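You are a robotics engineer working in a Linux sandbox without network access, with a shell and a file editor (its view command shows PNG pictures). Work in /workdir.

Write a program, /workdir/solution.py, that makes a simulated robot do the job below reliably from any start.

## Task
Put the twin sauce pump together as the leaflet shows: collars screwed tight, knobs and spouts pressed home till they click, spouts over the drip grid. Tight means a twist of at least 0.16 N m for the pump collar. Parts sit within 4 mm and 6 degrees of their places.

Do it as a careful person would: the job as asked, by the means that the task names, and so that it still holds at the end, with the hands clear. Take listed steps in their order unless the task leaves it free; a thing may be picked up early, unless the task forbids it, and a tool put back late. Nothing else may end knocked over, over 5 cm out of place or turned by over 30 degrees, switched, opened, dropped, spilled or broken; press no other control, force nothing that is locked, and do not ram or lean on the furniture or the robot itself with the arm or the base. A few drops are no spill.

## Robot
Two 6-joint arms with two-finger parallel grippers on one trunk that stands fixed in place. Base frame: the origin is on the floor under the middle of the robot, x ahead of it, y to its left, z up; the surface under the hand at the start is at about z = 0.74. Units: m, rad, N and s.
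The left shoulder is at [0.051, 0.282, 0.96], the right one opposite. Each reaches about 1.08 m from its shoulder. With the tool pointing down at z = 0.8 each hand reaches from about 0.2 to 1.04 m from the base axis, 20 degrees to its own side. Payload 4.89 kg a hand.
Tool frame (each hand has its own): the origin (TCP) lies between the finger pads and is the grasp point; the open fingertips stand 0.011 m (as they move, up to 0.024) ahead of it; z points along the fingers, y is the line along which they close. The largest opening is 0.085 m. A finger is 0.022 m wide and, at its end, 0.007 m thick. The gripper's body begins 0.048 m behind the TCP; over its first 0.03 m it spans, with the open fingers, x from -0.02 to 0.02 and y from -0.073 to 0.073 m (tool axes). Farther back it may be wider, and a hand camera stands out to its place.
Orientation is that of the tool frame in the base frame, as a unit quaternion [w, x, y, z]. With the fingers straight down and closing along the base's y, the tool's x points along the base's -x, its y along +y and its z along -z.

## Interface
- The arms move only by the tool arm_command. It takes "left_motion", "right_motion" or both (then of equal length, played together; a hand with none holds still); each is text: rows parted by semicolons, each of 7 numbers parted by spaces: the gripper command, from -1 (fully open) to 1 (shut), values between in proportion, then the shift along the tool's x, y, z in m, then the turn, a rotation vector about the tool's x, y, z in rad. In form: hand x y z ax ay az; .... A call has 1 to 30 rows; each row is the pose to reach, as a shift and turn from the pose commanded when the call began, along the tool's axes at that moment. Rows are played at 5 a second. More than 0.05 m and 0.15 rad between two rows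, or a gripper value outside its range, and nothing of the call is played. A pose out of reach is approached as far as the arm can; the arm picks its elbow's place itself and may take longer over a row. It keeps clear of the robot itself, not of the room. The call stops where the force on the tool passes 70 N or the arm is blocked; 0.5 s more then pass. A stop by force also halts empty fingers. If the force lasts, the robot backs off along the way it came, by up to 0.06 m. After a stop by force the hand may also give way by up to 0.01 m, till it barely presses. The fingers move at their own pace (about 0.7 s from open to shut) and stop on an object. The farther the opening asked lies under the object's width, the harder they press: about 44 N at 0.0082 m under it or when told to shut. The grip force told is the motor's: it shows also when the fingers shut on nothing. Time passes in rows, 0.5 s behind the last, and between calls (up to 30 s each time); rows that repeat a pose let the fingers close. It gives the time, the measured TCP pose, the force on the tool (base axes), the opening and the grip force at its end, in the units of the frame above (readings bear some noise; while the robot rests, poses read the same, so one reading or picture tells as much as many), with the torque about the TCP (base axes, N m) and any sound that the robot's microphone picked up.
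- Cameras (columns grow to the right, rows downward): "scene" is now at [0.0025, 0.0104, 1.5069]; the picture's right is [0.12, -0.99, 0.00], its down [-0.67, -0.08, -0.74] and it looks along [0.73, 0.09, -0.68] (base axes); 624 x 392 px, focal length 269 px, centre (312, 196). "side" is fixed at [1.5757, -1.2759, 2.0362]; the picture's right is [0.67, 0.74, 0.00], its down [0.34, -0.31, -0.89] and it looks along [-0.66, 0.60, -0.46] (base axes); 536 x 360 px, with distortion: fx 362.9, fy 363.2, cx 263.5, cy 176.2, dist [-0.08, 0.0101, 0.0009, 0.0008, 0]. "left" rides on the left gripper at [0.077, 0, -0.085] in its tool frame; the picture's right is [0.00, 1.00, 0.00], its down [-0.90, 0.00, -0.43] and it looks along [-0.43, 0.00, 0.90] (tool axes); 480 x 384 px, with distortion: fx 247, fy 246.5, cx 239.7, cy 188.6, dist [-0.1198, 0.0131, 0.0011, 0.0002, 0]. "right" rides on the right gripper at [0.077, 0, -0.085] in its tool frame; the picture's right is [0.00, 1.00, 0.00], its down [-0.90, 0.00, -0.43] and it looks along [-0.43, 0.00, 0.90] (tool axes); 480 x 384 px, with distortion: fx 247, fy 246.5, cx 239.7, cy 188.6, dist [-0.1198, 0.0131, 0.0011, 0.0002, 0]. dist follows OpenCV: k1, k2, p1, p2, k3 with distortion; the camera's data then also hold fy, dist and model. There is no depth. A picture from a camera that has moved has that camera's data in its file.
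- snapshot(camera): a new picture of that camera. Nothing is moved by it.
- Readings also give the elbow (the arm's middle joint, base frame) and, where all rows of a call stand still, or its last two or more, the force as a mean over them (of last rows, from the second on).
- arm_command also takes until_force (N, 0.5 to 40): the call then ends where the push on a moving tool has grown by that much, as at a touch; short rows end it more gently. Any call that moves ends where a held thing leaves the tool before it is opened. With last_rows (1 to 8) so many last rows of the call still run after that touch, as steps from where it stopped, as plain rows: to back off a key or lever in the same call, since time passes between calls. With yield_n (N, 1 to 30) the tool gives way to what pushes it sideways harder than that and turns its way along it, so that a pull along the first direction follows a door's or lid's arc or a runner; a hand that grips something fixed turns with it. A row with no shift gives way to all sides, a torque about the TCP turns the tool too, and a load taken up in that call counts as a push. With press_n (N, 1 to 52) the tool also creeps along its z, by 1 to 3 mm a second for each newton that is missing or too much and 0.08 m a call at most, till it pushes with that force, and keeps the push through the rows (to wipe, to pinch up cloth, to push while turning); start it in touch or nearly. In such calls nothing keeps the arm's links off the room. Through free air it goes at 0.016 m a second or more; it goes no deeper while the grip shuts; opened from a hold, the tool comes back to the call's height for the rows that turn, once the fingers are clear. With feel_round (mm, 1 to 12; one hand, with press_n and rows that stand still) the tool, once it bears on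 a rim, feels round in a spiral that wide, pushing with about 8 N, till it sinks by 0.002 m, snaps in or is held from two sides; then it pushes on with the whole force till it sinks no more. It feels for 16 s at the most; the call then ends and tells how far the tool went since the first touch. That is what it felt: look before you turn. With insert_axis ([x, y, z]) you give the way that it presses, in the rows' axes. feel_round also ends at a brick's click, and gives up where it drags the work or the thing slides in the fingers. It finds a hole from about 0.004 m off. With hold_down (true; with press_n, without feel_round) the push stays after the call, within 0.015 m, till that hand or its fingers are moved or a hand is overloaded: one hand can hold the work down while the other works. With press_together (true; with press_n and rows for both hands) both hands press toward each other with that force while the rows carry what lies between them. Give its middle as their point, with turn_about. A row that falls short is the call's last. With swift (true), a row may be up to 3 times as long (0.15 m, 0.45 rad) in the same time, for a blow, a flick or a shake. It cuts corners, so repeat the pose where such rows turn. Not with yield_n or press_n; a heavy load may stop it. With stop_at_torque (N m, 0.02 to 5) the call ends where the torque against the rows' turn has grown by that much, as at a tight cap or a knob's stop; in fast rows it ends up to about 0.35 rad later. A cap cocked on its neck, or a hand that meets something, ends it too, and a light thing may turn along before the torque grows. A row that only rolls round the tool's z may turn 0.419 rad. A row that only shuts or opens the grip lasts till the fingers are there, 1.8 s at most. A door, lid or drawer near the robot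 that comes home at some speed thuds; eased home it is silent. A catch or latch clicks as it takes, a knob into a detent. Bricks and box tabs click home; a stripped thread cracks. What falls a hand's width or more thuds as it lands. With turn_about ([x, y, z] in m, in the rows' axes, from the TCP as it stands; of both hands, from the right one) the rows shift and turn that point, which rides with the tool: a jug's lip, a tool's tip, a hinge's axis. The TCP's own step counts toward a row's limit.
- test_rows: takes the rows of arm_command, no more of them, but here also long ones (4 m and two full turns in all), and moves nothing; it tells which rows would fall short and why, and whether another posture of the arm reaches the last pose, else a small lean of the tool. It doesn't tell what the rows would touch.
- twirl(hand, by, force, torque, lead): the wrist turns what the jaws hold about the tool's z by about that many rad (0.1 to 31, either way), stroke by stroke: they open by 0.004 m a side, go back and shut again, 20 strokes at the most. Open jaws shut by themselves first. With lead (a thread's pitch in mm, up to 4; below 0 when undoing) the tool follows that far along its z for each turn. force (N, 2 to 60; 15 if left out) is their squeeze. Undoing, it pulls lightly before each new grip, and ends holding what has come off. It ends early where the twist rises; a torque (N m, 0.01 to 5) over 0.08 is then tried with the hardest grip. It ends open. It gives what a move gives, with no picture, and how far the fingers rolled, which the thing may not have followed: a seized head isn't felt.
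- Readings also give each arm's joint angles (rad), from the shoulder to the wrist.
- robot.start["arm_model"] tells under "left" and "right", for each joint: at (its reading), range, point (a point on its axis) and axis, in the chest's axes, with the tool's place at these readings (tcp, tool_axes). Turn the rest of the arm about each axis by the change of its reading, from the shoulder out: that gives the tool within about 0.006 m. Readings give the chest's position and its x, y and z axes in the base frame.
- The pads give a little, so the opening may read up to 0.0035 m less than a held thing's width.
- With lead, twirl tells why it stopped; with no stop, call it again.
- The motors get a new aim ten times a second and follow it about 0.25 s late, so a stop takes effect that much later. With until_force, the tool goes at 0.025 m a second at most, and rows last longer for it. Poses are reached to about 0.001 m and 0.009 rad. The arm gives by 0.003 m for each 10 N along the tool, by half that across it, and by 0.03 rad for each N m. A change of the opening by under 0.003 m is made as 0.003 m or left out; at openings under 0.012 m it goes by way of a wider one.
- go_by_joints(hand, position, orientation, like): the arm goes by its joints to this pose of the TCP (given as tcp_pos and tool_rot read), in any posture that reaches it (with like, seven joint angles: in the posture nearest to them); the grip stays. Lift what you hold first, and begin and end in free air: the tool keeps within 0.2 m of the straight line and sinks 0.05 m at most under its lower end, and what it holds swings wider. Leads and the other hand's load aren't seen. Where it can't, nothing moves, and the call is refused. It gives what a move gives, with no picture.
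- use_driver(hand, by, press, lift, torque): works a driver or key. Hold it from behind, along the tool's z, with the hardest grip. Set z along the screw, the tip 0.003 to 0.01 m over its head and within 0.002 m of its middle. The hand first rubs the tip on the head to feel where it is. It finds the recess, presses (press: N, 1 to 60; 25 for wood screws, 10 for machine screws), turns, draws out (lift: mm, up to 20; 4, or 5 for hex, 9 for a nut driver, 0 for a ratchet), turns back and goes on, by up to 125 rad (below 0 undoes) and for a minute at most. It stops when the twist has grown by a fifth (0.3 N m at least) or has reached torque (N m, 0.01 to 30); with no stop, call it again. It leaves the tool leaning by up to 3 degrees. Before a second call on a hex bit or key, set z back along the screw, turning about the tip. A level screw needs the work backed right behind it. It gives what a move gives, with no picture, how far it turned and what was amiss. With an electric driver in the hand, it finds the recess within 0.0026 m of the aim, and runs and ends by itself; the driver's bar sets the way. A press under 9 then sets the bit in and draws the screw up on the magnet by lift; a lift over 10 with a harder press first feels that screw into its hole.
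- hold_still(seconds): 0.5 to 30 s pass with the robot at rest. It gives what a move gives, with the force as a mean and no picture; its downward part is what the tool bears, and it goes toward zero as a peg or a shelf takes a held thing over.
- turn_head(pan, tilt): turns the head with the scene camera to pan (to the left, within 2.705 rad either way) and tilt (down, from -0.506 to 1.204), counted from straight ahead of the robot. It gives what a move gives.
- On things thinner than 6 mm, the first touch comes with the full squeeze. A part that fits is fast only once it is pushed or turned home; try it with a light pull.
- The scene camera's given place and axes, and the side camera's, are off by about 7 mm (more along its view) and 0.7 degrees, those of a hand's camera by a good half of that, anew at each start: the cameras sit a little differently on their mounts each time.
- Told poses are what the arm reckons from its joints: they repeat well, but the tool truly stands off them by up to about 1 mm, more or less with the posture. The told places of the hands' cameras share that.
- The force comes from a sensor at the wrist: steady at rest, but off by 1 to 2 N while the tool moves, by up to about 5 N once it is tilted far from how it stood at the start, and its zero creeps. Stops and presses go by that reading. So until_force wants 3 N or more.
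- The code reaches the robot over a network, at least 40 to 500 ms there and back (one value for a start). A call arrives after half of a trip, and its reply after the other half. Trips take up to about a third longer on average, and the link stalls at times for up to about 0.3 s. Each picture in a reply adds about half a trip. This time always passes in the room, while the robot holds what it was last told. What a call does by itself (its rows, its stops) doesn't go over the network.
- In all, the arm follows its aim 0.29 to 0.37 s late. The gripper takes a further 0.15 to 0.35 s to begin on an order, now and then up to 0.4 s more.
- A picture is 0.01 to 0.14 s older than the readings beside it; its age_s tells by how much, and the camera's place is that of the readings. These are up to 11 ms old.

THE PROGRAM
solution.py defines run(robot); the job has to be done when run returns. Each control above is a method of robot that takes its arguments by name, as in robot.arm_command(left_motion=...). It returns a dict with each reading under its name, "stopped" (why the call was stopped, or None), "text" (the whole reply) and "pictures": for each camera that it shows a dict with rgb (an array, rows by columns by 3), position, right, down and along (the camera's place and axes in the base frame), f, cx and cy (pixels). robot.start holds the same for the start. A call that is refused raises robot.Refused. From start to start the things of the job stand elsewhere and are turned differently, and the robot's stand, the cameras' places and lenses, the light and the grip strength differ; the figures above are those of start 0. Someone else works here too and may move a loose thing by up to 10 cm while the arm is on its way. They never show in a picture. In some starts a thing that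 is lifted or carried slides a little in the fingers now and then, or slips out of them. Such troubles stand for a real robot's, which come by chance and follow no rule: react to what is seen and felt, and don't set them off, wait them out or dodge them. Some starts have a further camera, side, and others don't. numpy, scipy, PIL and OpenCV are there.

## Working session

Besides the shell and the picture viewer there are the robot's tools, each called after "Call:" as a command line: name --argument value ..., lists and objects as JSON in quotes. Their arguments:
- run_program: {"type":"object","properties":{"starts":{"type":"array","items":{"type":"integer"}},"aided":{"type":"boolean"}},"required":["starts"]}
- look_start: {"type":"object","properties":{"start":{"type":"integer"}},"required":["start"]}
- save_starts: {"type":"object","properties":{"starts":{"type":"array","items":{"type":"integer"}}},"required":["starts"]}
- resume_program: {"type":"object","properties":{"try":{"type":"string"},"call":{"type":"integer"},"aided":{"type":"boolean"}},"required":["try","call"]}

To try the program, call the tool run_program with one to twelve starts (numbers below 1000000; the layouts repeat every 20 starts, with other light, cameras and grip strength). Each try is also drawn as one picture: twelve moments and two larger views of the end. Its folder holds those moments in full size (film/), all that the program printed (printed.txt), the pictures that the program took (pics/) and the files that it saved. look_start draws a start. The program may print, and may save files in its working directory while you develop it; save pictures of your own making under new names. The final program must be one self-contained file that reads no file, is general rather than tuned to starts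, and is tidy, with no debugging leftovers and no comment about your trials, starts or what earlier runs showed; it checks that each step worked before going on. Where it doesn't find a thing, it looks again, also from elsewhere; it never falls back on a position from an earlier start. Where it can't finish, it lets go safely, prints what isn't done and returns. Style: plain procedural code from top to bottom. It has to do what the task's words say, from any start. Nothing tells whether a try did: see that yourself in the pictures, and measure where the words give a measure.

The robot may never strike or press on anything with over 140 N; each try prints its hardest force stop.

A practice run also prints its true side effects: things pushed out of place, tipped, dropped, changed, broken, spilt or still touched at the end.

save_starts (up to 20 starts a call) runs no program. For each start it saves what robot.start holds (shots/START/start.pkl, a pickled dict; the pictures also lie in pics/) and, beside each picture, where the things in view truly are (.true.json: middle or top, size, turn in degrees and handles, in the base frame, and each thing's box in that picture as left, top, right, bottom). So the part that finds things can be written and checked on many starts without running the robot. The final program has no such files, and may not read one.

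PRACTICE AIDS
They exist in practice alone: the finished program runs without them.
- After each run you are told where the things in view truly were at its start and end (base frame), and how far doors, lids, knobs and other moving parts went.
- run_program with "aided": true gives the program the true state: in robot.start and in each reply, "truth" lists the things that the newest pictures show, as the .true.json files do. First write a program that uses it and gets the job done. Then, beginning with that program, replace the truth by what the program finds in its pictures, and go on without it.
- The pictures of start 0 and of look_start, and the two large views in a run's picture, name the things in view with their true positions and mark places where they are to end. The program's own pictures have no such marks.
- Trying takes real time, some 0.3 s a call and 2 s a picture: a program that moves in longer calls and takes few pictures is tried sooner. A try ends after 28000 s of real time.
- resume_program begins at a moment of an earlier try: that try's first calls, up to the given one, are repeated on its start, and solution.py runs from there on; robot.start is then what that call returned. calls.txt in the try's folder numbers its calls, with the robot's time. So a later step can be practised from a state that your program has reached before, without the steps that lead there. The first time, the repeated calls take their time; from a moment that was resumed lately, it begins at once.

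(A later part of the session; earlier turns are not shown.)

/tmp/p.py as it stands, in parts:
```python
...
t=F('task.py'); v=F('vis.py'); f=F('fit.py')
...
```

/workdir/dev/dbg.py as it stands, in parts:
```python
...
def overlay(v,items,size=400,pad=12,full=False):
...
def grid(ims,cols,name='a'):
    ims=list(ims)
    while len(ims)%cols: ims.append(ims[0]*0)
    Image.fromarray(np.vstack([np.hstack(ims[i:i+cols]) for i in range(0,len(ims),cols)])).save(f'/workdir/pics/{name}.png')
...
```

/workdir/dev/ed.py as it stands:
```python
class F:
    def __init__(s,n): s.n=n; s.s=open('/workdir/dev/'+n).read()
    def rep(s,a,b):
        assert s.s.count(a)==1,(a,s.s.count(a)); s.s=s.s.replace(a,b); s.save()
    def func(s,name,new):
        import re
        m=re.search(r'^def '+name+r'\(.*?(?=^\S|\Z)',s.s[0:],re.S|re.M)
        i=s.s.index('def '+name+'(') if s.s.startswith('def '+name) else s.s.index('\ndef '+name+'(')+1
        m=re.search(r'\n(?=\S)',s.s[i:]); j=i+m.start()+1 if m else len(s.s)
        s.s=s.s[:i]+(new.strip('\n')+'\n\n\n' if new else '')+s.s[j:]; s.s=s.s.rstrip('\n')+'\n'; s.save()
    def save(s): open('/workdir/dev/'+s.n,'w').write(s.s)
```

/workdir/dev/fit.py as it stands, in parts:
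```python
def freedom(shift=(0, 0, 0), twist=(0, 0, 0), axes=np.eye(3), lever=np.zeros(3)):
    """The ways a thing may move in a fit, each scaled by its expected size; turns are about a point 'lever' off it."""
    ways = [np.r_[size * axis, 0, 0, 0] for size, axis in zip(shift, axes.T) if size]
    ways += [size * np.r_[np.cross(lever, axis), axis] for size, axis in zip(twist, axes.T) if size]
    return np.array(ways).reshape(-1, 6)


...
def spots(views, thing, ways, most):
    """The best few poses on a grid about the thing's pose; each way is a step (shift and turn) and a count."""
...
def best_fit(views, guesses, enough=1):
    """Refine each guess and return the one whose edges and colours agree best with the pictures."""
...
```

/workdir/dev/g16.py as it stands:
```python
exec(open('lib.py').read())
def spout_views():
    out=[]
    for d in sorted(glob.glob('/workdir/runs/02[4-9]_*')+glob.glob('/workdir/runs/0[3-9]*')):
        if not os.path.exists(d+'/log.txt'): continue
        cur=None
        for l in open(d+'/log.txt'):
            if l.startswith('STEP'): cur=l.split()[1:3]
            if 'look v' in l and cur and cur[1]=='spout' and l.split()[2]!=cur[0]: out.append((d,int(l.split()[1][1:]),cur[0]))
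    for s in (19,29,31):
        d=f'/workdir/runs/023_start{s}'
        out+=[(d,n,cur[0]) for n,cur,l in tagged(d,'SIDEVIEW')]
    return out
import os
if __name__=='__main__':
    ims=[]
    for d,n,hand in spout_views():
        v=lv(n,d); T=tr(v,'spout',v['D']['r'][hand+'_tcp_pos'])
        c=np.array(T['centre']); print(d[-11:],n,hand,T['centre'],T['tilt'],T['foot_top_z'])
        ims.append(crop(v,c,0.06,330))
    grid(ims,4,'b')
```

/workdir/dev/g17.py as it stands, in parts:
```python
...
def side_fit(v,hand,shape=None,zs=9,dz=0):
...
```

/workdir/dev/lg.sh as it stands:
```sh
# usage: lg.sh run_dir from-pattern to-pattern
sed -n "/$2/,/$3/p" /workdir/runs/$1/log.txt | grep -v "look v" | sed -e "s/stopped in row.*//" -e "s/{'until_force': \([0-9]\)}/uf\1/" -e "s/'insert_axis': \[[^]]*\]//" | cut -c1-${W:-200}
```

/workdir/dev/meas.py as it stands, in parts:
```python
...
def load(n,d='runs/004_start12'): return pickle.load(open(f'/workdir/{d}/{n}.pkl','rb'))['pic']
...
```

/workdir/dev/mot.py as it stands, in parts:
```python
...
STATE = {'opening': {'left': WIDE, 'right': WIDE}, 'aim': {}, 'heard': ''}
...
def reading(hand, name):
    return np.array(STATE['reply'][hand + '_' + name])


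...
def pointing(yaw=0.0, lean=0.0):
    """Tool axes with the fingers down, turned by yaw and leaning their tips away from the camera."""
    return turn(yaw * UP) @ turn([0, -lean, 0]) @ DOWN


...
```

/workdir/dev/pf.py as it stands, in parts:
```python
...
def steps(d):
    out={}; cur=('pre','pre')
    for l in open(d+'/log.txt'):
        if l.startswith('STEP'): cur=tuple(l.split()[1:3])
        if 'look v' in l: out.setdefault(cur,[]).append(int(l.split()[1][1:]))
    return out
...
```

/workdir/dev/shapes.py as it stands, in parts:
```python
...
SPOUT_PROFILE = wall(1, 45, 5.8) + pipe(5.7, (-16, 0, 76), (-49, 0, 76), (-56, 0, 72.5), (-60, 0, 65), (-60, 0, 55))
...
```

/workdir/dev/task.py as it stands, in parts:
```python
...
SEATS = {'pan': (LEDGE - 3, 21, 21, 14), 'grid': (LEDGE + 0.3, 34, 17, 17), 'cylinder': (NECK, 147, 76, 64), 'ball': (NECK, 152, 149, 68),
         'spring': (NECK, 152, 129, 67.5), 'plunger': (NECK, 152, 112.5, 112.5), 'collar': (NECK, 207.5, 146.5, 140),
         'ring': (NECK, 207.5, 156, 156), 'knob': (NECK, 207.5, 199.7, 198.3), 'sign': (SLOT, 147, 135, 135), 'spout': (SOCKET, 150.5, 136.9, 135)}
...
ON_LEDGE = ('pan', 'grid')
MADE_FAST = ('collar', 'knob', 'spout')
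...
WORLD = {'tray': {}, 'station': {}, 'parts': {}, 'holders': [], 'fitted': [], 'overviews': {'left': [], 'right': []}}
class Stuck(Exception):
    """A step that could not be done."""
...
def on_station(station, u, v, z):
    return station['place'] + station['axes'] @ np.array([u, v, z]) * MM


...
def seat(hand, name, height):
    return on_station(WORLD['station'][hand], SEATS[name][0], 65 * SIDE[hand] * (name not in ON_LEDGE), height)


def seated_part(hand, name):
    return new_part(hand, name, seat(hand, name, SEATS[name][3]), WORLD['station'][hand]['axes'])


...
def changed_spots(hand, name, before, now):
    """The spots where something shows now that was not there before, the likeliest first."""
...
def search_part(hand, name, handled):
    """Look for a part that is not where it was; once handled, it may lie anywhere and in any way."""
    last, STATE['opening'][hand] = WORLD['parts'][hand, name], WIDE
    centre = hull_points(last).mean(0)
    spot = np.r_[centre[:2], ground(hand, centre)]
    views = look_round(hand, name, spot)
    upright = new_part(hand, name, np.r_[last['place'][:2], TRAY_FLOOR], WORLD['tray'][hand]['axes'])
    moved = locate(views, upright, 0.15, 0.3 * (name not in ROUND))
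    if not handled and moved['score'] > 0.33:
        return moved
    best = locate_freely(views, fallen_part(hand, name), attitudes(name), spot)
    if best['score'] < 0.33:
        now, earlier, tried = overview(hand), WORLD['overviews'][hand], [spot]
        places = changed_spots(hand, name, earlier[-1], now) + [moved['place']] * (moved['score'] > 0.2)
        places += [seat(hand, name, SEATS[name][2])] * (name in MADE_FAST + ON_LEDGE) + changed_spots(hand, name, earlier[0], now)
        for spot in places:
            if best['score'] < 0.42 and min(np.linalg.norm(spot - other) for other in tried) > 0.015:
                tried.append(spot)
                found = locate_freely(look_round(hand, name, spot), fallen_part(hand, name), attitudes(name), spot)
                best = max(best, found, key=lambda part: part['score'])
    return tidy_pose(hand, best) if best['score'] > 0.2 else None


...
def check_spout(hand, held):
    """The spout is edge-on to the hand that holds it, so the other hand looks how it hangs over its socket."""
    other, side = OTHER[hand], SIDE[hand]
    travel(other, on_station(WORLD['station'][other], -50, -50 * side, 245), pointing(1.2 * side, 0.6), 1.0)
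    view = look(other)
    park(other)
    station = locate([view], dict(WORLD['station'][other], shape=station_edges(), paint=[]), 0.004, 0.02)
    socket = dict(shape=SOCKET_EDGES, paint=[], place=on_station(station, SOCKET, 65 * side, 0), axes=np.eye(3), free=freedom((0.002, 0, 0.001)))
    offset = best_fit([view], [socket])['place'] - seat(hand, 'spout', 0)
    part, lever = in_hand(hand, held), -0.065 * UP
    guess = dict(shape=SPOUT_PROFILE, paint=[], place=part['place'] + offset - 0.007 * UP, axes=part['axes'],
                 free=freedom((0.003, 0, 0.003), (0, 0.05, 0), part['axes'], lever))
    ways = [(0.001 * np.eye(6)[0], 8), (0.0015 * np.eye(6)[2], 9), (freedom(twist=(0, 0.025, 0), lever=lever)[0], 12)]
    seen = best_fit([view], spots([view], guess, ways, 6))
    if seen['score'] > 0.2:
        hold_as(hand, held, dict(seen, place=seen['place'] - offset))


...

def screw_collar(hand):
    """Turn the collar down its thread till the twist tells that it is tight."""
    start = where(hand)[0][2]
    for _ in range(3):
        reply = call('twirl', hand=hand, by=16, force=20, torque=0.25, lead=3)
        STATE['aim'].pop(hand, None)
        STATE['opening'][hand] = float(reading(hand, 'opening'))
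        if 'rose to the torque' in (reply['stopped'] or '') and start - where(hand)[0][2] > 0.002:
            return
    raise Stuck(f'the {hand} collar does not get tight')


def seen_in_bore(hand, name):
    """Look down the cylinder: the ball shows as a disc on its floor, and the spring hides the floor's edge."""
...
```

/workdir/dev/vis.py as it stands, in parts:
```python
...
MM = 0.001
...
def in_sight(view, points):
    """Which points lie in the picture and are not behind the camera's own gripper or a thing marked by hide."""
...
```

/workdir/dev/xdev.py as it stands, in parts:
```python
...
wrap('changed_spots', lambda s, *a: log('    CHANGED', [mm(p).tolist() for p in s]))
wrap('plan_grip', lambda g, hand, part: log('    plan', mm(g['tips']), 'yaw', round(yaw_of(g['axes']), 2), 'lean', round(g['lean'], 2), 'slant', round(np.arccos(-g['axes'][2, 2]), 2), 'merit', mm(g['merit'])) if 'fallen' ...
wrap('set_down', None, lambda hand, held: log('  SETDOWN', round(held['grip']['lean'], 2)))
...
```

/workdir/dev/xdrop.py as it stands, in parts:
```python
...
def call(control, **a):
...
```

```bash
cd /workdir/dev; W=210 sh lg.sh 025_start3 "STEP right collar" "FAILED" | head -60; echo; W=210 sh lg.sh 025_start1 "STEP left collar" "FAILED" | grep -v "^  File\|^    [a-z_]* = \|\^\^" | head -50
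```

```text
STEP right collar call 278 t 508.0
  overview
    locate collar 0.008 [ 830.2 -255.4  743.7] [0.  0.  0.5] s 0.55 m 0.55 n 88 | true [0.79, 0.31, 0.752] yaw -72.0 tilt 0 z [0.744, 0.76]
     286 right uf5 [ 830.7 -255.6  809.7] F [-0.5, 0.5, 0.2] o 0.0743 g 0.0  
    locate collar 0.008 [ 830.  -255.5  743.7] [0.  0.  0.5] s 0.50 m 0.50 n 88 | true [0.79, 0.31, 0.752] yaw -72.0 tilt 0 z [0.744, 0.76]
     289 right uf5 [ 830.3 -255.5  767.4] F [-0.8, 0.6, -0.2] o 0.0743 g 0.1  
  DROPPED at [ 830.  -255.5  822.1]
  take [ 0.5  0.  23.9] o 0.0425 [0.  0.  0.5]
  SEARCH right collar True
    locate collar 0.15 [ 830.  -255.6  744. ] [0.  0.  0.5] s 0.38 m 0.48 n 339 | true [0.79, 0.31, 0.752] yaw -72.0 tilt 0 z [0.744, 0.76]
    FREE collar spot [ 830.  -255.5  742. ] 4 mid [ 829.9 -255.5  751.8] tilt 2 s 0.37 n 436 | true [0.79, 0.31, 0.752] yaw -72.0 tilt 0 z [0.744, 0.76]
    plan [ 829.9 -255.5  747.8] yaw -0.0 lean 0.0 slant 0.0 merit 7.6
    locate collar 0.008 [ 829.7 -255.6  743.8] [0. 0. 0.] s 0.54 m 0.54 n 88 | true [0.79, 0.31, 0.752] yaw -72.0 tilt 0 z [0.744, 0.76]
    plan [ 829.7 -255.6  747.8] yaw -0.0 lean 0.0 slant 0.0 merit 7.6
     315 right uf5 [ 829.6 -256.   809.3] F [-0.5, 0.4, -0.1] o 0.074 g 0.0  
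    locate collar 0.008 [ 829.8 -255.5  743.8] [0. 0. 0.] s 0.51 m 0.51 n 88 | true [0.79, 0.31, 0.752] yaw -72.0 tilt 0 z [0.744, 0.76]
    plan [ 829.8 -255.5  747.8] yaw -0.0 lean 0.0 slant 0.0 merit 7.6
     318 right uf5 [ 830.5 -255.9  768. ] F [-0.7, 0.8, 0.0] o 0.074 g 0.1  
  take [ 0.8  0.  24.4] o 0.056 [0. 0. 0.]
    locate station 0.004 [739.2  48.4 740.7] [ 0.   0.  -2.3] s 0.46 m 0.46 n 479 | true [0.739, 0.048, 0.815] yaw -92.0 tilt 0 z [0.74, 0.891]
     326 right uf5 [787.3 -18.4 983. ] F [-0.4, 0.5, 0.0] o 0.056 g 47.0  
     327 right uf5 [787.5 -18.6 910.2] F [0.3, 0.9, -3.0] o 0.056 g 46.4 
      foot [ 50.3 -65.2 145.1]
     328 right {'hand': 'right', 'by': 16, 'force': 20, 'torque': 0.25, 'lead': 3} [786.1 -18.4 910.3] F [-0.2, 0.4, -0.1] o 0.0691 g 0.1 the twist at the wrist rose to the torque asked for ['fingers rolled: 13
     329 right {'hand': 'right', 'by': 16, 'force': 20, 'torque': 0.25, 'lead': 3} [786.  -17.9 910.7] F [-0.6, 0.4, -0.1] o 0.0684 g 0.1 the twist at the wrist rose to the torque asked for ['fingers rolled: 0.
     330 right {'hand': 'right', 'by': 16, 'force': 20, 'torque': 0.25, 'lead': 3} [785.9 -17.9 911.7] F [-0.5, 0.5, -0.4] o 0.0697 g 0.0 the twist at the wrist rose to the torque asked for ['fingers rolled: 0.
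Traceback (most recent call last):
  File "solution.py", line 1464, in fit_part
    _fp3(hand, name)
    ~~~~^^^^^^^^^^^^
  File "solution.py", line 1379, in g
    out = f(*a, **k)
  File "solution.py", line 1267, in fit_part
    if delivered and finish(hand, held):
                     ~~~~~~^^^^^^^^^^^^
  File "solution.py", line 1249, in finish
    screw_collar(hand)
    ~~~~~~~~~~~~^^^^^^
  File "solution.py", line 1215, in screw_collar
    raise Stuck(f'the {hand} collar does not get tight')
<run_path>.Stuck: the right collar does not get tight
FAILED the right collar does not get tight

STEP left collar call 396 t 760.3
  overview
    locate collar 0.008 [830.6 354.2 743.9] [ 0.   0.  -0.1] s 0.51 m 0.51 n 88 | true [0.83, 0.354, 0.752] yaw -90.0 tilt 0 z [0.744, 0.76]
     404 left uf5 [831.3 354.  810.4] F [-0.2, 0.1, 0.9] o 0.0745 g 0.0  
    locate collar 0.008 [827.4 358.4 743.9] [ 0.   0.  -0.1] s 0.00 m 0.02 n 88 | true [0.88, 0.398, 0.752] yaw -96.0 tilt 0 z [0.744, 0.76]
  take None
  SEARCH left collar False
    locate collar 0.15 [891.5 407.4 744.1] [ 0.   0.  -0.1] s 0.45 m 0.53 n 360 | true [0.891, 0.407, 0.752] yaw -96.0 tilt 0 z [0.744, 0.76]
    locate collar 0.008 [891.4 407.3 744.1] [ 0.   0.  -0.1] s 0.53 m 0.53 n 88 | true [0.891, 0.407, 0.752] yaw -96.0 tilt 0 z [0.744, 0.76]
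     428 left uf5 [891.8 407.1 810. ] F [-0.3, 0.0, 0.8] o 0.0745 g 0.1  
    locate collar 0.008 [891.2 407.2 744. ] [ 0.   0.  -0.1] s 0.49 m 0.49 n 88 | true [0.891, 0.407, 0.752] yaw -96.0 tilt 0 z [0.744, 0.76]
     431 left uf5 [891.2 407.6 767.6] F [0.0, -0.3, 1.0] o 0.0745 g 0.1  
  take [ 0.1 -0.  23.8] o 0.0558 [-0.  -0.  -0.1]
     435 left {} [795.2 408.5 997. ] F [0.1, 0.1, 0.3] o 0.085 g 0.2  ['heard: thud']
  DROPPED at [794.9 408.5 996.2]
  SEARCH left collar True
    locate collar 0.15 [805.5 409.5 744.1] [ 0.   0.  -0.1] s 0.49 m 0.51 n 199 | true [0.805, 0.41, 0.752] yaw -99.0 tilt 0 z [0.744, 0.76]
    FREE collar spot [891.2 407.2 742. ] 4 mid [920.  387.7 797.5] tilt 51 s 0.02 n 523 | true [0.805, 0.41, 0.752] yaw -99.0 tilt 0 z [0.744, 0.76]
  overview
    CHANGED [[806.2, 411.2, 742.0], [918.6, 55.1, 742.0], [646.1, 47.8, 757.0]]
Traceback (most recent call last):
TypeError: can't multiply sequence by non-int of type 'numpy.bool'
FAILED can't multiply sequence by non-int of type 'numpy.bool'
```

```bash
cd /workdir/runs; grep -h "DROPPED\|FREE\|CHANGED\|^STEP" 025_start*/log.txt | grep -B1 -A1 "DROPPED" | grep -v "^--" | grep -v "^STEP" | cut -c1-200 | paste - - | sed -e 's/  */ /g' | cut -c1-220
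```

```text
 DROPPED at [666.5 160.8 817.9]	 FREE pan spot [684.5 353.6 742. ] 4 mid [668.5 324.8 795.3] tilt 18 s 0.03 n 521 | true [0.672, 0.167, 0.769] yaw -91.0 tilt 8 z [0.745, 0.794]
 DROPPED at [752. 353.9 824.7]	 FREE ball spot [751.7 354.3 742. ] 4 mid [750.4 357.1 756.8] tilt 8 s 0.27 n 160 | true [0.75, 0.355, 0.753] yaw -85.0 tilt 5 z [0.743, 0.764]
 DROPPED at [ 749.4 -256.6 824.6]	 FREE ball spot [ 749.5 -256.8 742. ] 4 mid [ 750.6 -255.5 757.1] tilt 13 s 0.43 n 160 | true [0.75, -0.255, 0.753] yaw -91.0 tilt 9 z [0.743, 0.764]
 DROPPED at [ 812.1 -253.5 1012.9]	 FREE plunger spot [ 909.6 -255.3 742. ] 4 mid [ 888.1 -255.8 791.1] tilt 0 s 0.58 n 514 | true [0.888, -0.256, 0.791] yaw -90.0 tilt 0 z [0.744, 0.839]
 DROPPED at [912.7 272.5 997.6]	 FREE spout spot [889.3 271.5 742. ] 4 mid [903.4 241.2 763.5] tilt 92 s 0.17 n 529 
 DROPPED at [679.7 451.6 827.5]	 FREE pan spot [684.9 353.2 742. ] 4 mid [684. 355.1 755.3] tilt 1 s 0.45 n 729 | true [0.685, 0.354, 0.754] yaw -90.0 tilt 0 z [0.744, 0.764]
 DROPPED at [ 679.9 -255.9 840.7]	 FREE grid spot [ 684.4 -256. 742. ] 4 mid [ 686.1 -256.5 766.8] tilt 1 s 0.63 n 768 | true [0.686, -0.256, 0.76] yaw -90.0 tilt 0 z [0.744, 0.776]
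 DROPPED at [ 786. -171.3 966.5]	 FREE spring spot [ 831.9 -171.4 742. ] 4 mid [ 854.6 -205.6 757.7] tilt 94 s 0.24 n 362 | true [0.854, -0.207, 0.758] yaw 106.0 tilt 90 z [0.738, 0.778]
 DROPPED at [794.9 408.5 996.2]	 FREE collar spot [891.2 407.2 742. ] 4 mid [920. 387.7 797.5] tilt 51 s 0.02 n 523 | true [0.805, 0.41, 0.752] yaw -99.0 tilt 0 z [0.744, 0.76]
 DROPPED at [751. 268.9 842.3]	 FREE sign spot [749.6 269.4 742. ] 4 mid [750.9 269. 765.1] tilt 1 s 0.46 n 356 | true [0.75, 0.269, 0.765] yaw -90.0 tilt 0 z [0.744, 0.786]
 DROPPED at [ 748.5 -341.2 956.2]	 FREE sign spot [ 748.4 -341.2 742. ] 4 mid [ 745.9 -340.2 774.8] tilt 0 s 0.59 n 356 | true [0.746, -0.341, 0.775] yaw -90.0 tilt 1 z [0.754, 0.796]
 DROPPED at [ 912.5 -343.1 997.8]	 FREE spout spot [ 888.8 -342.3 742. ] 4 mid [ 918.2 -366. 757.9] tilt 88 s 0.18 n 632 | true [0.701, 0.115, 0.916] yaw -91.0 tilt 0 z [0.875, 0.957]
 DROPPED at [ 662.5 -160.5 840.8]	 FREE grid spot [ 683.4 -266.1 742. ] 4 mid [ 666. -250.8 767.1] tilt 0 s 0.63 n 688 | true [0.666, -0.251, 0.76] yaw -91.0 tilt 0 z [0.744, 0.776]
 DROPPED at [ 904.4 -170.2 889.5]	 FREE cylinder spot [ 904.4 -170.5 742. ] 4 mid [ 905.1 -170.7 787.5] tilt 0 s 0.62 n 709 | true [0.905, -0.171, 0.788] yaw -88.0 tilt 0 z [0.744, 0.832]
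 DROPPED at [788.6 123.2 947.8]	 FREE ball spot [745.3 353.8 742. ] 4 mid [743.5 354.1 744.1] tilt 6 s 0.00 n 160 | true [0.797, 0.25, 0.753] yaw 158.0 tilt 94 z [0.742, 0.765]
 DROPPED at [ 784.7 -152.2 1013.7]	 FREE plunger spot [ 908.5 -255.4 742. ] 4 mid [ 945.5 -215.7 770.1] tilt 75 s 0.07 n 496 | true [0.785, -0.225, 0.791] yaw -93.0 tilt 0 z [0.744, 0.839]
 DROPPED at [910.9 277.7 968.4]	 FREE spout spot [886.4 277.6 742. ] 4 mid [869.6 266.9 749. ] tilt 95 s 0.28 n 558 
 DROPPED at [ 915.3 -338.3 880.6]	 FREE spout spot [ 891.2 -339.9 742. ] 4 mid [ 892.2 -337.2 781.4] tilt 0 s 0.25 n 521 
 DROPPED at [910.1 440. 894.1]	 FREE cylinder spot [910.6 439.6 742. ] 4 mid [878.3 417.2 763.9] tilt 97 s 0.29 n 444 | true [0.876, 0.417, 0.764] yaw -57.0 tilt 87 z [0.732, 0.797]
 DROPPED at [ 830. -255.5 822.1]	 FREE collar spot [ 830. -255.5 742. ] 4 mid [ 829.9 -255.5 751.8] tilt 2 s 0.37 n 436 | true [0.79, 0.31, 0.752] yaw -72.0 tilt 0 z [0.744, 0.76]
 DROPPED at [750.9 269. 927. ]	 FREE sign spot [749.1 269.6 742. ] 4 mid [749.4 269.8 764.6] tilt 4 s 0.40 n 356 | true [0.749, 0.27, 0.765] yaw -90.0 tilt 4 z [0.744, 0.786]
 DROPPED at [ 820.1 -342.9 957.3]	 FREE sign spot [ 749.2 -340.6 742. ] 4 mid [ 747.8 -335.7 753.3] tilt 2 s 0.13 n 356 | true [0.882, -0.277, 0.746] yaw 113.0 tilt 90 z [0.744, 0.748]
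 DROPPED at [732.6 178. 996.7]	 FREE spout spot [890.5 268.4 742. ] 4 mid [917.5 240.4 757.2] tilt 83 s 0.16 n 607 
 DROPPED at [664.4 149.2 819.6]	 FREE pan spot [687.2 352.3 742. ] 4 mid [659.3 328.9 785.7] tilt 31 s 0.02 n 564 | true [0.671, 0.13, 0.771] yaw -87.0 tilt 0 z [0.761, 0.781]
 DROPPED at [754.2 353.3 829. ]	 FREE ball spot [753.9 353. 742. ] 4 mid [753.7 352.5 756.4] tilt 7 s 0.32 n 160 | true [0.752, 0.353, 0.753] yaw -90.0 tilt 9 z [0.742, 0.765]
 DROPPED at [ 789.1 -27.4 1000.4]	 FREE collar spot [ 830.3 -255.3 742. ] 4 mid [ 813.3 -282. 771.4] tilt 52 s 0.00 n 429 | true [0.832, 0.354, 0.752] yaw -90.0 tilt 0 z [0.744, 0.76]
 DROPPED at [ 749.9 -340.2 842.8]	 FREE sign spot [ 749. -340.1 742. ] 4 mid [ 749.9 -340.9 764.9] tilt 1 s 0.51 n 356 | true [0.75, -0.341, 0.765] yaw -90.0 tilt 0 z [0.744, 0.786]
 DROPPED at [750.6 355.2 946.2]	 FREE ball spot [751. 355.1 742. ] 4 mid [750.7 355.3 742.9] tilt 12 s 0.00 n 160 | true [0.818, 0.426, 0.753] yaw -51.0 tilt 83 z [0.739, 0.768]
 DROPPED at [783.7 -78.5 967.8]	 FREE spring spot [ 830.9 -169.7 742. ] 4 mid [ 786.4 -136.1 753.1] tilt 86 s 0.13 n 333 | true [0.781, -0.162, 0.766] yaw -93.0 tilt 0 z [0.744, 0.789]
 DROPPED at [ 710.1 -334.4 996.2]	 FREE spout spot [ 889.6 -340. 742. ] 4 mid [ 918.3 -368.4 755.9] tilt 79 s 0.18 n 595 
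```

```bash
cd /workdir/runs; for f in 02[0-5]_start*/log.txt; do grep -B2 "'by': 16" $f | grep -v "^--" | sed -e "s/{'hand.*lead': 3}//" -e "s/the twist at the wrist rose to the torque asked for/T/" -e "s/{'until_force': 5}//" -e "s/stopped in row.*/STOP/" -e "s/ o 0.* g [0-9.]*//" | tr -s ' ' | cut -c1-130 | paste - - - | cut -c1-240 | sed "s/^/${f%/*} /"; done | tail -50; grep "328 right" 025_start3/log.txt
```

```text
020_start14  339 left [786.9 117.4 910.1] F [-0.2, 1.2, 1.2] STOP	 foot [ 50.2 64.7 145.8]	 340 left [786.8 117.3 904.9] F [0.9, 1.1, -0.2] T ['fingers rolled: 12.409', 'strokes: 7']
020_start14  367 right [789.8 -12.7 910.5] F [-0.4, -0.2, 0.7] STOP	 foot [ 50. -65.5 145.3]	 368 right [789.3 -12.6 906.1] F [-0.3, 0.4, 0.4] T ['fingers rolled: 12.462', 'strokes: 7']
020_start19  392 left [787.9 112.8 910.5] F [0.0, -0.1, 1.1] STOP	 foot [ 50.1 64.9 146.1]	 393 left [786.6 112.9 904.8] F [-0.5, 0.6, 0.2] T ['fingers rolled: 12.235', 'strokes: 7']
020_start19  417 right [780.9 -17.5 910.5] F [-1.4, -0.1, -1.1] STOP	 foot [ 50. -65.2 145.9]	 418 right [780.3 -17.3 905.5] F [-0.2, -0.5, 0.1] T ['fingers rolled: 13.858', 'strokes: 7']
020_start20  336 left [788.5 113.9 910.6] F [0.6, 0.0, 2.2] STOP	 foot [ 49.6 65.2 146.2]	 337 left [789.3 113.8 905.3] F [1.1, 0.1, 0.4] T ['fingers rolled: 12.235', 'strokes: 7']
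020_start20  360 right [788. -15.8 910.3] F [-0.4, -0.2, 1.2] STOP	 foot [ 49.7 -65. 145.6]	 361 right [788.5 -15.8 905.3] F [-0.5, -0.1, 0.5] T ['fingers rolled: 12.078', 'strokes: 7']
020_start21  340 left [791.5 109.6 910.2] F [-0.7, -0.2, 1.8] STOP	 foot [ 50.4 64.8 145.4]	 341 left [791.2 109.7 904.6] F [0.0, 0.6, 0.4] T ['fingers rolled: 12.305', 'strokes: 7']
020_start21  365 right [785.8 -20.2 910.1] F [0.5, 1.0, 2.2] STOP	 foot [ 49.6 -65. 145.2]	 366 right [786.1 -19.9 905.6] F [0.6, 0.1, 1.5] T ['fingers rolled: 12.531', 'strokes: 7']
020_start22  339 left [790.3 113.6 910.8] F [0.2, 0.0, 0.2] STOP	 foot [ 50.1 65.1 145.9]	 340 left [789. 113.6 906. ] F [0.4, -0.4, -0.7] T ['fingers rolled: 12.235', 'strokes: 7']
020_start22  367 right [789.7 -16.5 910.4] F [-0.7, -0.5, 0.5] STOP	 foot [ 50.3 -64.9 145.6]	 368 right [788.2 -16.4 905.7] F [0.1, -0.3, 0.0] T ['fingers rolled: 12.06', 'strokes: 7']
020_start23  342 left [793. 110.4 910.1] F [-4.4, 1.1, -0.4] STOP	 foot [ 48.8 65. 146.4]	 343 left [793.6 110.5 904.5] F [-1.1, 0.5, -0.3] T ['fingers rolled: 12.235', 'strokes: 7']
020_start23  370 right [784.7 -18.5 910.8] F [-0.2, 1.2, -4.6] STOP	 foot [ 49.1 -64.7 145.4]	 371 right [786.2 -18.9 906.6] F [-0.7, 0.9, -2.7] T ['fingers rolled: 13.404', 'strokes: 7']
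020_start24  342 left [791.4 112.9 909.7] F [1.8, 0.8, -2.4] STOP	 foot [ 49.6 65.2 146.2]	 343 left [791. 112.9 906. ] F [0.1, 0.9, 0.7] T ['fingers rolled: 14.451', 'strokes: 7']
020_start24  370 right [789.4 -16.5 910.4] F [-0.2, -0.1, 1.0] STOP	 foot [ 49.8 -65.4 144.9]	 371 right [788.3 -16.4 905.8] F [-0.5, -0.3, 0.8] T ['fingers rolled: 12.043', 'strokes: 7']
020_start27  347 left [786.5 117.5 909.6] F [-1.0, -0.7, 1.5] STOP	 foot [ 50.1 65.4 145.3]	 348 left [787.1 117.3 904.4] F [-1.7, -0.3, 0.1] T ['fingers rolled: 12.427', 'strokes: 7']
020_start27  375 right [789.5 -12.7 909.8] F [-2.3, -1.3, 2.5] 	 foot [ 50.1 -64.3 145. ]	 376 right [789.4 -12.7 905.2] F [-0.6, 0.5, -1.3] T ['fingers rolled: 12.113', 'strokes: 7']
020_start28  341 left [784.5 119.5 910.1] F [0.3, 0.7, 1.5] STOP	 foot [ 50.5 65.1 146.4]	 342 left [784.3 119.9 905.9] F [0.4, 0.5, 0.5] T ['fingers rolled: 11.38', 'strokes: 6']
020_start28  369 right [791.1 -10.1 910.4] F [-0.1, 0.6, -1.3] STOP	 foot [ 49.8 -65.3 146. ]	 370 right [790.7 -10. 905.6] F [0.2, 0.2, -0.4] T ['fingers rolled: 13.369', 'strokes: 7']
020_start8  370 left {'press_n': 8, 'feel_round': 4} [788.3 117.7 909.3] F [-5.9, 2.7, 3.0] ['the left tool went since the first touch: [0.0,	 foot [ 50.6 64.6 145.8]	 371 left [787. 117.8 905.5] F [-1.1, -0.5, -0.4] T ['fingers rolled: 12.235', 'stro
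020_start8  397 right [790. -12.1 910.1] F [-0.2, -0.2, 1.2] STOP	 foot [ 49.9 -65. 145.4]	 398 right [789.6 -12.1 904.6] F [0.0, -0.4, 0.1] T ['fingers rolled: 12.095', 'strokes: 7']
020_start9  346 left [787.7 115.1 909.6] F [0.0, 0.6, -2.7] STOP	 foot [ 49.6 65.3 144.4]	 347 left [787. 115.2 904.9] F [-0.4, 0.6, -0.9] T ['fingers rolled: 13.09', 'strokes: 7']
020_start9  374 right [786.9 -14.7 910.1] F [-0.4, 0.1, 1.1] STOP	 foot [ 49.7 -65.5 145.6]	 375 right [786.8 -14.3 906.5] F [-0.4, 0.1, 0.1] T ['fingers rolled: 12.13', 'strokes: 7']
023_start19  364 left [794.8 109.4 910.3] F [-0.2, 0.4, 0.0] STOP	 foot [ 50.1 65.1 145.9]	 365 left [794.8 109.4 904.3] F [-1.1, 0.1, -0.8] T ['fingers rolled: 12.235', 'strokes: 7']
023_start19  393 right [787.9 -21. 909.7] F [0.1, -0.7, 0.9] STOP	 foot [ 49.6 -64.7 145.7]	 394 right [786.9 -20.9 904.4] F [-0.2, -0.2, 0.0] T ['fingers rolled: 12.06', 'strokes: 7']
023_start29  363 left [787.4 116. 910.4] F [0.9, -0.7, -1.9] STOP	 foot [ 49.5 65.1 146.6]	 364 left [787.3 115.5 906.2] F [0.9, -0.4, -0.7] T ['fingers rolled: 13.456', 'strokes: 7']
023_start29  392 right [787.5 -14.4 909.8] F [0.2, -0.2, 0.2] STOP	 foot [ 50. -65.1 145. ]	 393 right [787.6 -14.1 904.5] F [0.3, -0.4, -0.5] T ['fingers rolled: 12.479', 'strokes: 7']
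023_start31  362 left [789.7 116.4 910.6] F [0.7, 1.0, 0.9] STOP	 foot [ 49.8 65.5 146.3]	 363 left [788.2 116.2 905. ] F [1.1, 0.8, -0.5] T ['fingers rolled: 12.322', 'strokes: 7']
023_start31  386 right [790.6 -14.3 910. ] F [-0.3, 0.1, -0.5] STOP	 foot [ 49.8 -65. 145.7]	 387 right [789. -14.3 904.3] F [0.1, -0.3, -0.8] T ['fingers rolled: 12.479', 'strokes: 7']
024_start19  401 left [792. 111.8 910.4] F [-0.2, 0.4, 0.1] STOP	 foot [ 50.2 65.1 145.7]	 402 left [792.1 111.6 905.6] F [-0.6, 0.8, 0.1] T ['fingers rolled: 12.235', 'strokes: 7']
024_start19  431 right [786.4 -18.1 910.2] F [-0.8, 0.1, 0.8] STOP	 foot [ 49.6 -65.1 145.4]	 432 right [786.5 -18.1 905.1] F [-1.0, 0.1, 0.0] T ['fingers rolled: 12.06', 'strokes: 7']
024_start27  431 left [786.3 116.7 910.2] F [-1.0, -0.1, 0.5] STOP	 foot [ 50.3 65.2 145.8]	 432 left [787.1 117. 904.7] F [-1.1, -0.6, 0.7] T ['fingers rolled: 12.235', 'strokes: 7']
024_start27  461 right [787.1 -13.6 910.6] F [0.1, 0.7, -0.1] STOP	 foot [ 49.8 -64.8 145.2]	 462 right [786.4 -13.5 905. ] F [-0.6, 0.5, -0.2] T ['fingers rolled: 12.2', 'strokes: 7']
024_start6  410 left [791.3 110. 911. ] F [-0.5, 0.3, 0.0] STOP	 foot [ 49.9 65.2 145.8]	 411 left [791.3 109.8 906.3] F [-0.6, -0.2, -0.7] T ['fingers rolled: 12.235', 'strokes: 7']
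024_start6  436 right [790.4 -21.5 910. ] F [0.8, 0.1, 2.4] STOP	 foot [ 50.4 -64.6 145.1]	 437 right [789.4 -21.4 906.4] F [1.0, -0.7, 1.8] T ['fingers rolled: 12.095', 'strokes: 7']
025_start0  395 right [788.7 -16.9 915.5] F [-0.1, 1.2, -0.7] STOP	 foot [ 50.5 -64.3 151.1]	 396 right [787.3 -18. 910.7] F [-0.3, 1.2, 0.0] T ['fingers rolled: 13.91', 'strokes: 7']
025_start3  327 right [787.5 -18.6 910.2] F [0.3, 0.9, -3.0] STOP	 foot [ 50.3 -65.2 145.1]	 328 right [786.1 -18.4 910.3] F [-0.2, 0.4, -0.1] T ['fingers rolled: 13.84', 'strokes: 7']
025_start3  329 right [786. -17.9 910.7] F [-0.6, 0.4, -0.1] T ['fingers rolled: 0.0', 'strokes: 2']	 330 right [785.9 -17.9 911.7] F [-0.5, 0.5, -0.4] T ['fingers rolled: 0.0', 'strokes: 2']	
     328 right {'hand': 'right', 'by': 16, 'force': 20, 'torque': 0.25, 'lead': 3} [786.1 -18.4 910.3] F [-0.2, 0.4, -0.1] o 0.0691 g 0.1 the twist at the wrist rose to the torque asked for ['fingers rolled: 13.84', 'strokes: 7']
```

```bash
cd /workdir/dev; cat > g19.py <<'E'
exec(open('lib.py').read())
d='/workdir/runs/025_start3'; S=steps(d)
ns=S['right','collar'][-1:]+S['right','sign'][:3]+S['left','sign'][:1]
for n in range(S['right','collar'][-1],S['right','collar'][-1]+22):
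    try: v=lv(n,d)
    except Exception: break
    print(n,[(t['centre'],t['foot_top_z']) for t in v['D']['truth'] if 'collar' in t['name']], len(v['D']['truth']))
E
python g19.py; sed -n '/^328/,/^329/p' ../runs/025_start3/calls.txt | cut -c1-400; python - <<'E'
import pickle,glob
D=pickle.load(open('/workdir/runs/025_start3/v060.pkl','rb')); print(D['r'].keys())
E
```

```text
65 [([0.79, 0.31, 0.752], [0.744, 0.76])] 16
66 [([0.79, 0.31, 0.752], [0.744, 0.76])] 16
67 [([0.79, 0.31, 0.752], [0.744, 0.76])] 16
68 [([0.79, 0.31, 0.752], [0.744, 0.76])] 16
69 [([0.79, 0.31, 0.752], [0.744, 0.76])] 16
70 [([0.79, 0.31, 0.752], [0.744, 0.76])] 16
71 [([0.79, 0.31, 0.752], [0.744, 0.76])] 16
72 [([0.79, 0.31, 0.752], [0.744, 0.76])] 16
73 [([0.79, 0.31, 0.752], [0.744, 0.76])] 16
74 [([0.79, 0.31, 0.752], [0.744, 0.76])] 16
75 [([0.79, 0.31, 0.752], [0.744, 0.76])] 16
76 [([0.79, 0.31, 0.752], [0.744, 0.76])] 16
77 [([0.79, 0.31, 0.752], [0.744, 0.76])] 16
78 [([0.79, 0.31, 0.752], [0.744, 0.76])] 16
79 [([0.79, 0.31, 0.752], [0.744, 0.76])] 16
80 [([0.79, 0.31, 0.752], [0.744, 0.76])] 16
81 [([0.79, 0.31, 0.752], [0.744, 0.76])] 16
82 [([0.79, 0.31, 0.752], [0.744, 0.76])] 16
83 [([0.79, 0.31, 0.752], [0.744, 0.76])] 16
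84 [([0.79, 0.31, 0.752], [0.744, 0.76])] 16
85 [([0.79, 0.31, 0.752], [0.744, 0.76])] 16
86 [([0.79, 0.31, 0.752], [0.744, 0.76])] 16
328 668.8 s twirl
329 681.3 s twirl
dict_keys(['stopped', 'text', 'time_s', 'left_tcp_pos', 'left_tool_rot', 'left_force', 'left_wrist_torque', 'left_opening', 'left_finger_force', 'left_joint angles', 'left_elbow', 'right_tcp_pos', 'right_tool_rot', 'right_force', 'right_wrist_torque', 'right_opening', 'right_finger_force', 'right_joint angles', 'right_elbow', "right joints allow a turn about the tool's z of", 'chest position', 'chest axes', 'head pan, tilt'])
```

```bash
cd /workdir/dev; cat > g19.py <<'E'
exec(open('lib.py').read())
ims=[]
for d in ('/workdir/runs/025_start3','/workdir/runs/024_start27'):
  S=steps(d)
  for st in (('left','sign'),('right','sign'),('right','ring')):
    for n in S.get(st,[]):
        v=lv(n,d); WORLD.update(v['D']['world'])
        p=seated_part('right','collar')
        if v['camera']!='right' or not in_sight(v,p['place'][None])[0] or np.linalg.norm(v['place']-p['place'])>0.3: continue
        g=dict(p,paint=[],free=freedom((0.0003,0.0003,0.004)))
        t=best_fit([v],spots([v],g,[(0.001*np.eye(6)[2],8)],3))
        print(d[-8:],st,n,np.round((t['place']-p['place'])/MM,1),round(t['score'],2),t['count'])
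        ims.append(overlay(v,[p],300,30))
grid(ims[:8],4,'b')
E
python g19.py
```

```text
5_start3 ('right', 'sign') 81 [-0.2 -0.1 -1.7] 0.49 88
_start27 ('left', 'sign') 114 [-0.1  0.   0.4] 0.43 89
_start27 ('right', 'sign') 118 [-0.3  0.4 -0.3] 0.29 68
_start27 ('right', 'sign') 119 [-0.1 -0.  -0.3] 0.38 88
_start27 ('right', 'ring') 98 [-0.1  0.1 -1.2] 0.47 88
_start27 ('right', 'ring') 99 [-0.   0.  -0.5] 0.47 89
```

View /workdir/pics/b.png

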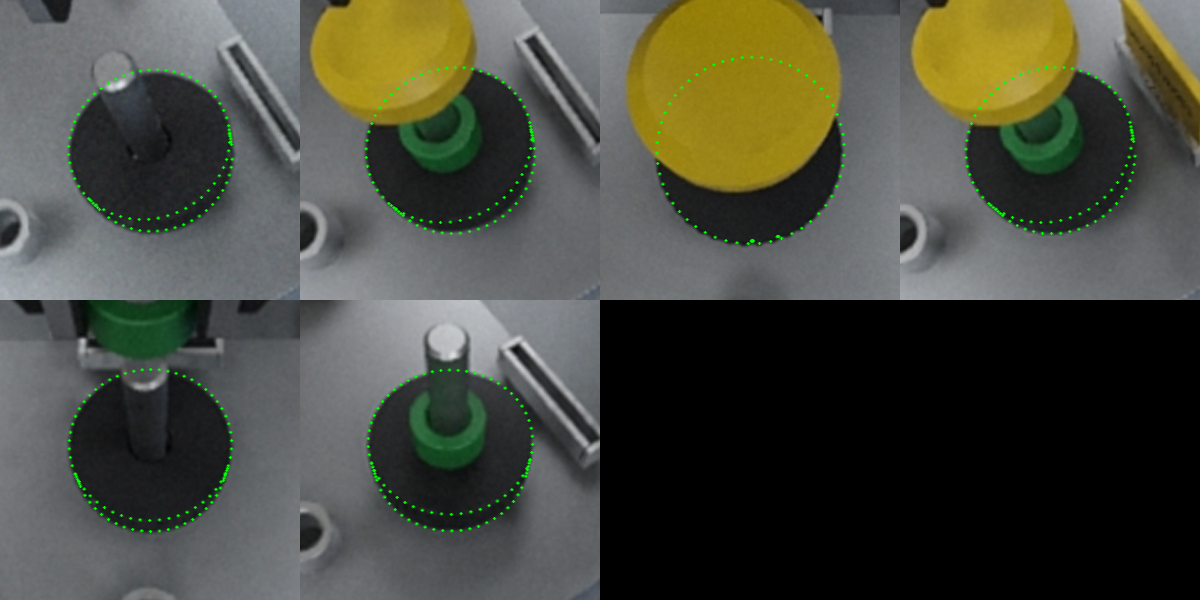

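```bash
cd /workdir; grep -rn "rolled" dev/*.py bak/*.py | head -5; cd dev; python - <<'E'
import pickle,glob
keys=set()
for f in sorted(glob.glob('/workdir/runs/01[0-9]*/v*.pkl'))[:3000:1]:
    try: D=pickle.load(open(f,'rb'))
    except Exception: continue
    k=[k for k in D.get('r',{}) if 'roll' in k]
    if k: print(f,k,D['r'][k[0]]); break
E
cat > g20.py <<'E'
import sys; sys.argv=sys.argv[:1]
exec(open('g17.py').read())
ims=[]
for d,n,hand in spout_views():
    if '025' not in d: continue
    v=lv(n,d); seen,p,c=side_fit(v,hand,SPOUT_PROFILE)
    print(d[-11:],n,hand,np.round((seen['place']-p)/MM,1),round(seen['score'],2))
    ims.append(overlay(v,[seen],260,35))
grid(ims[:18],6,'b')
E
python g20.py
```

```text
dev/sm.py:13:        elif 'rolled' in l: line+=' rolled '+re.search(r'rolled: (\S+?)\'',l).group(1)
/workdir/runs/012_start12/v004.pkl ['fingers rolled'] 3.107
/025_start0 110 right [ 1.7 -0.1  0.5] 0.58
/025_start0 111 right [ 2.3 -0.  -0. ] 0.52
/025_start0 112 right [ 2.  -0.  -1.4] 0.48
/025_start1 119 left [ 3.1 -0.  -0.6] 0.45
/025_start1 120 left [ 3.1  0.  -0.4] 0.46
/025_start1 121 left [ 2.7  0.  -1.9] 0.33
/025_start3 97 right [ 1.6 -0.1  1.3] 0.56
/025_start3 98 right [ 1.8 -0.   0.9] 0.45
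/025_start3 99 right [ 2.8 -0.   1.5] 0.48
/025_start4 88 left [ 5.4 -0.   2.2] 0.38
/025_start4 89 left [ 5.9 -0.   1. ] 0.37
/025_start4 90 left [ 4.8 -0.   2.9] 0.26
/025_start4 94 right [1.1 0.  0.4] 0.47
/025_start4 95 right [ 1.8 -0.   1.4] 0.46
/025_start4 96 right [ 1.8 -0.   1. ] 0.42
/025_start5 80 left [ 0.  -0.   1.3] 0.45
/025_start5 81 left [0. 0. 1.] 0.44
/025_start5 82 left [ 0.4 -0.1  0.6] 0.41
```

View /workdir/pics/b.png

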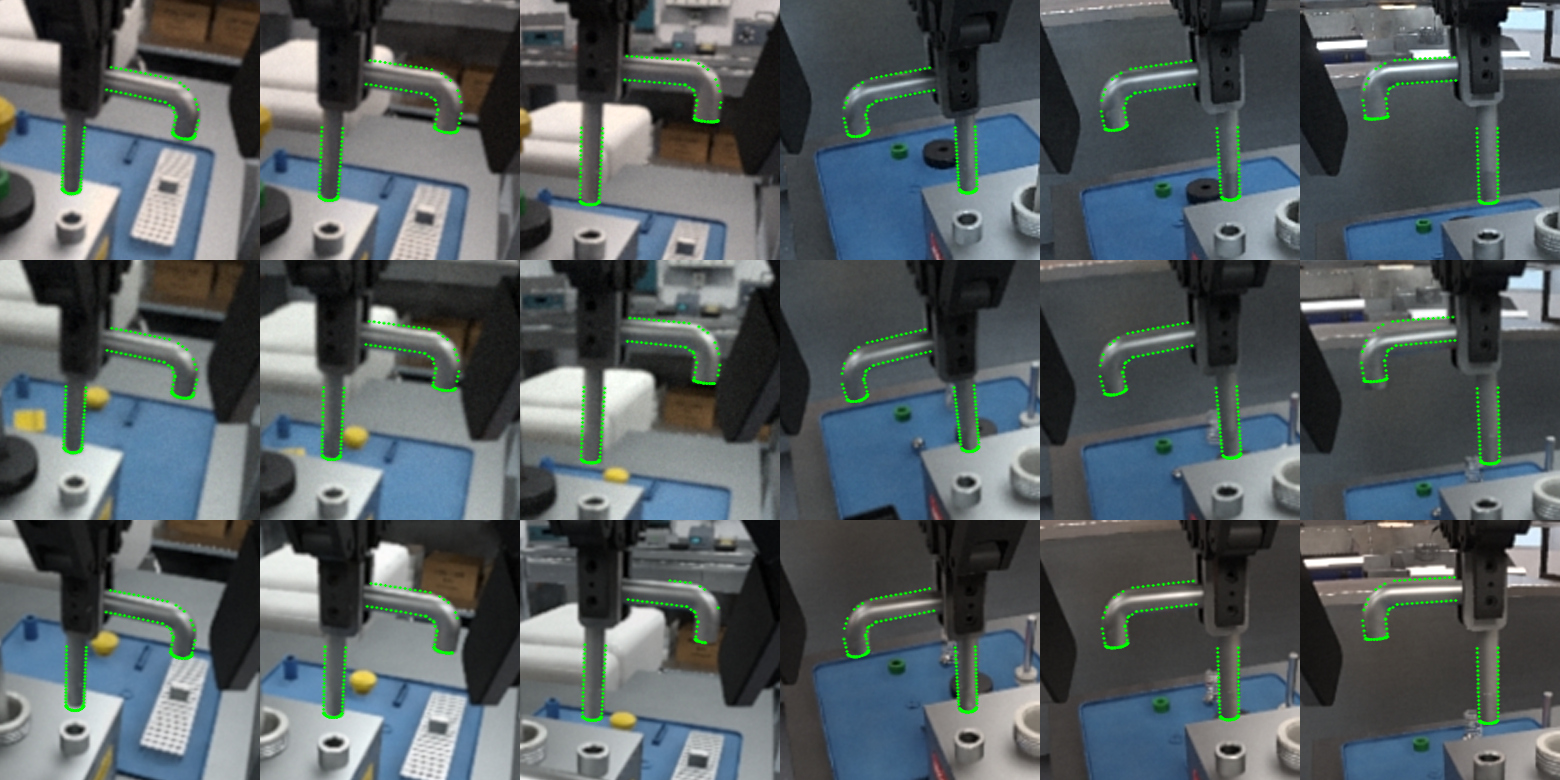

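```bash
cd /workdir/dev; python - <<'E'
from ed import F
t=F('task.py')
t.rep("on_station(WORLD['station'][other], -50, -50 * side, 245), pointing(1.2 * side, 0.6), 1.0)","on_station(WORLD['station'][other], -50, -60 * side, 300), pointing(1.2 * side, 0.35), 1.0)")
t.rep("""        places = changed_spots(hand, name, earlier[-1], now) + [moved['place']] * (moved['score'] > 0.2)
        places += [seat(hand, name, SEATS[name][2])] * (name in MADE_FAST + ON_LEDGE) + changed_spots(hand, name, earlier[0], now)
        for spot in places:
""","""        places = changed_spots(hand, name, earlier[-1], now)
        if moved['score'] > 0.2:
            places.insert(1, moved['place'])
        if name in MADE_FAST + ON_LEDGE:
            places.append(seat(hand, name, SEATS[name][2]))
        for spot in places + changed_spots(hand, name, earlier[0], now):
""")
t.func('screw_collar','''
def screw_collar(hand):
    """Turn the collar down its two turns of thread till the twist tells that it is tight."""
    rolled = 0
    for _ in range(3):
        reply = call('twirl', hand=hand, by=16, force=20, torque=0.25, lead=3)
        STATE['aim'].pop(hand, None)
        STATE['opening'][hand] = float(reading(hand, 'opening'))
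        rolled += reply['fingers rolled']
        if 'rose to the torque' in (reply['stopped'] or '') and rolled > 8:
            return
    raise Stuck(f'the {hand} collar does not get tight')
''')
x=F('xdev.py'); x.rep("round(np.arccos(-g['axes'][2, 2]), 2)","round(np.arccos(min(1, -g['axes'][2, 2])), 2)")
E
grep -n "\] \* (" task.py mot.py fit.py; cd ..; sh mk.sh xdev.py xdrop.py
```

```text
task.py:213:    return on_station(WORLD['station'][hand], SEATS[name][0], 65 * SIDE[hand] * (name not in ON_LEDGE), height)
```

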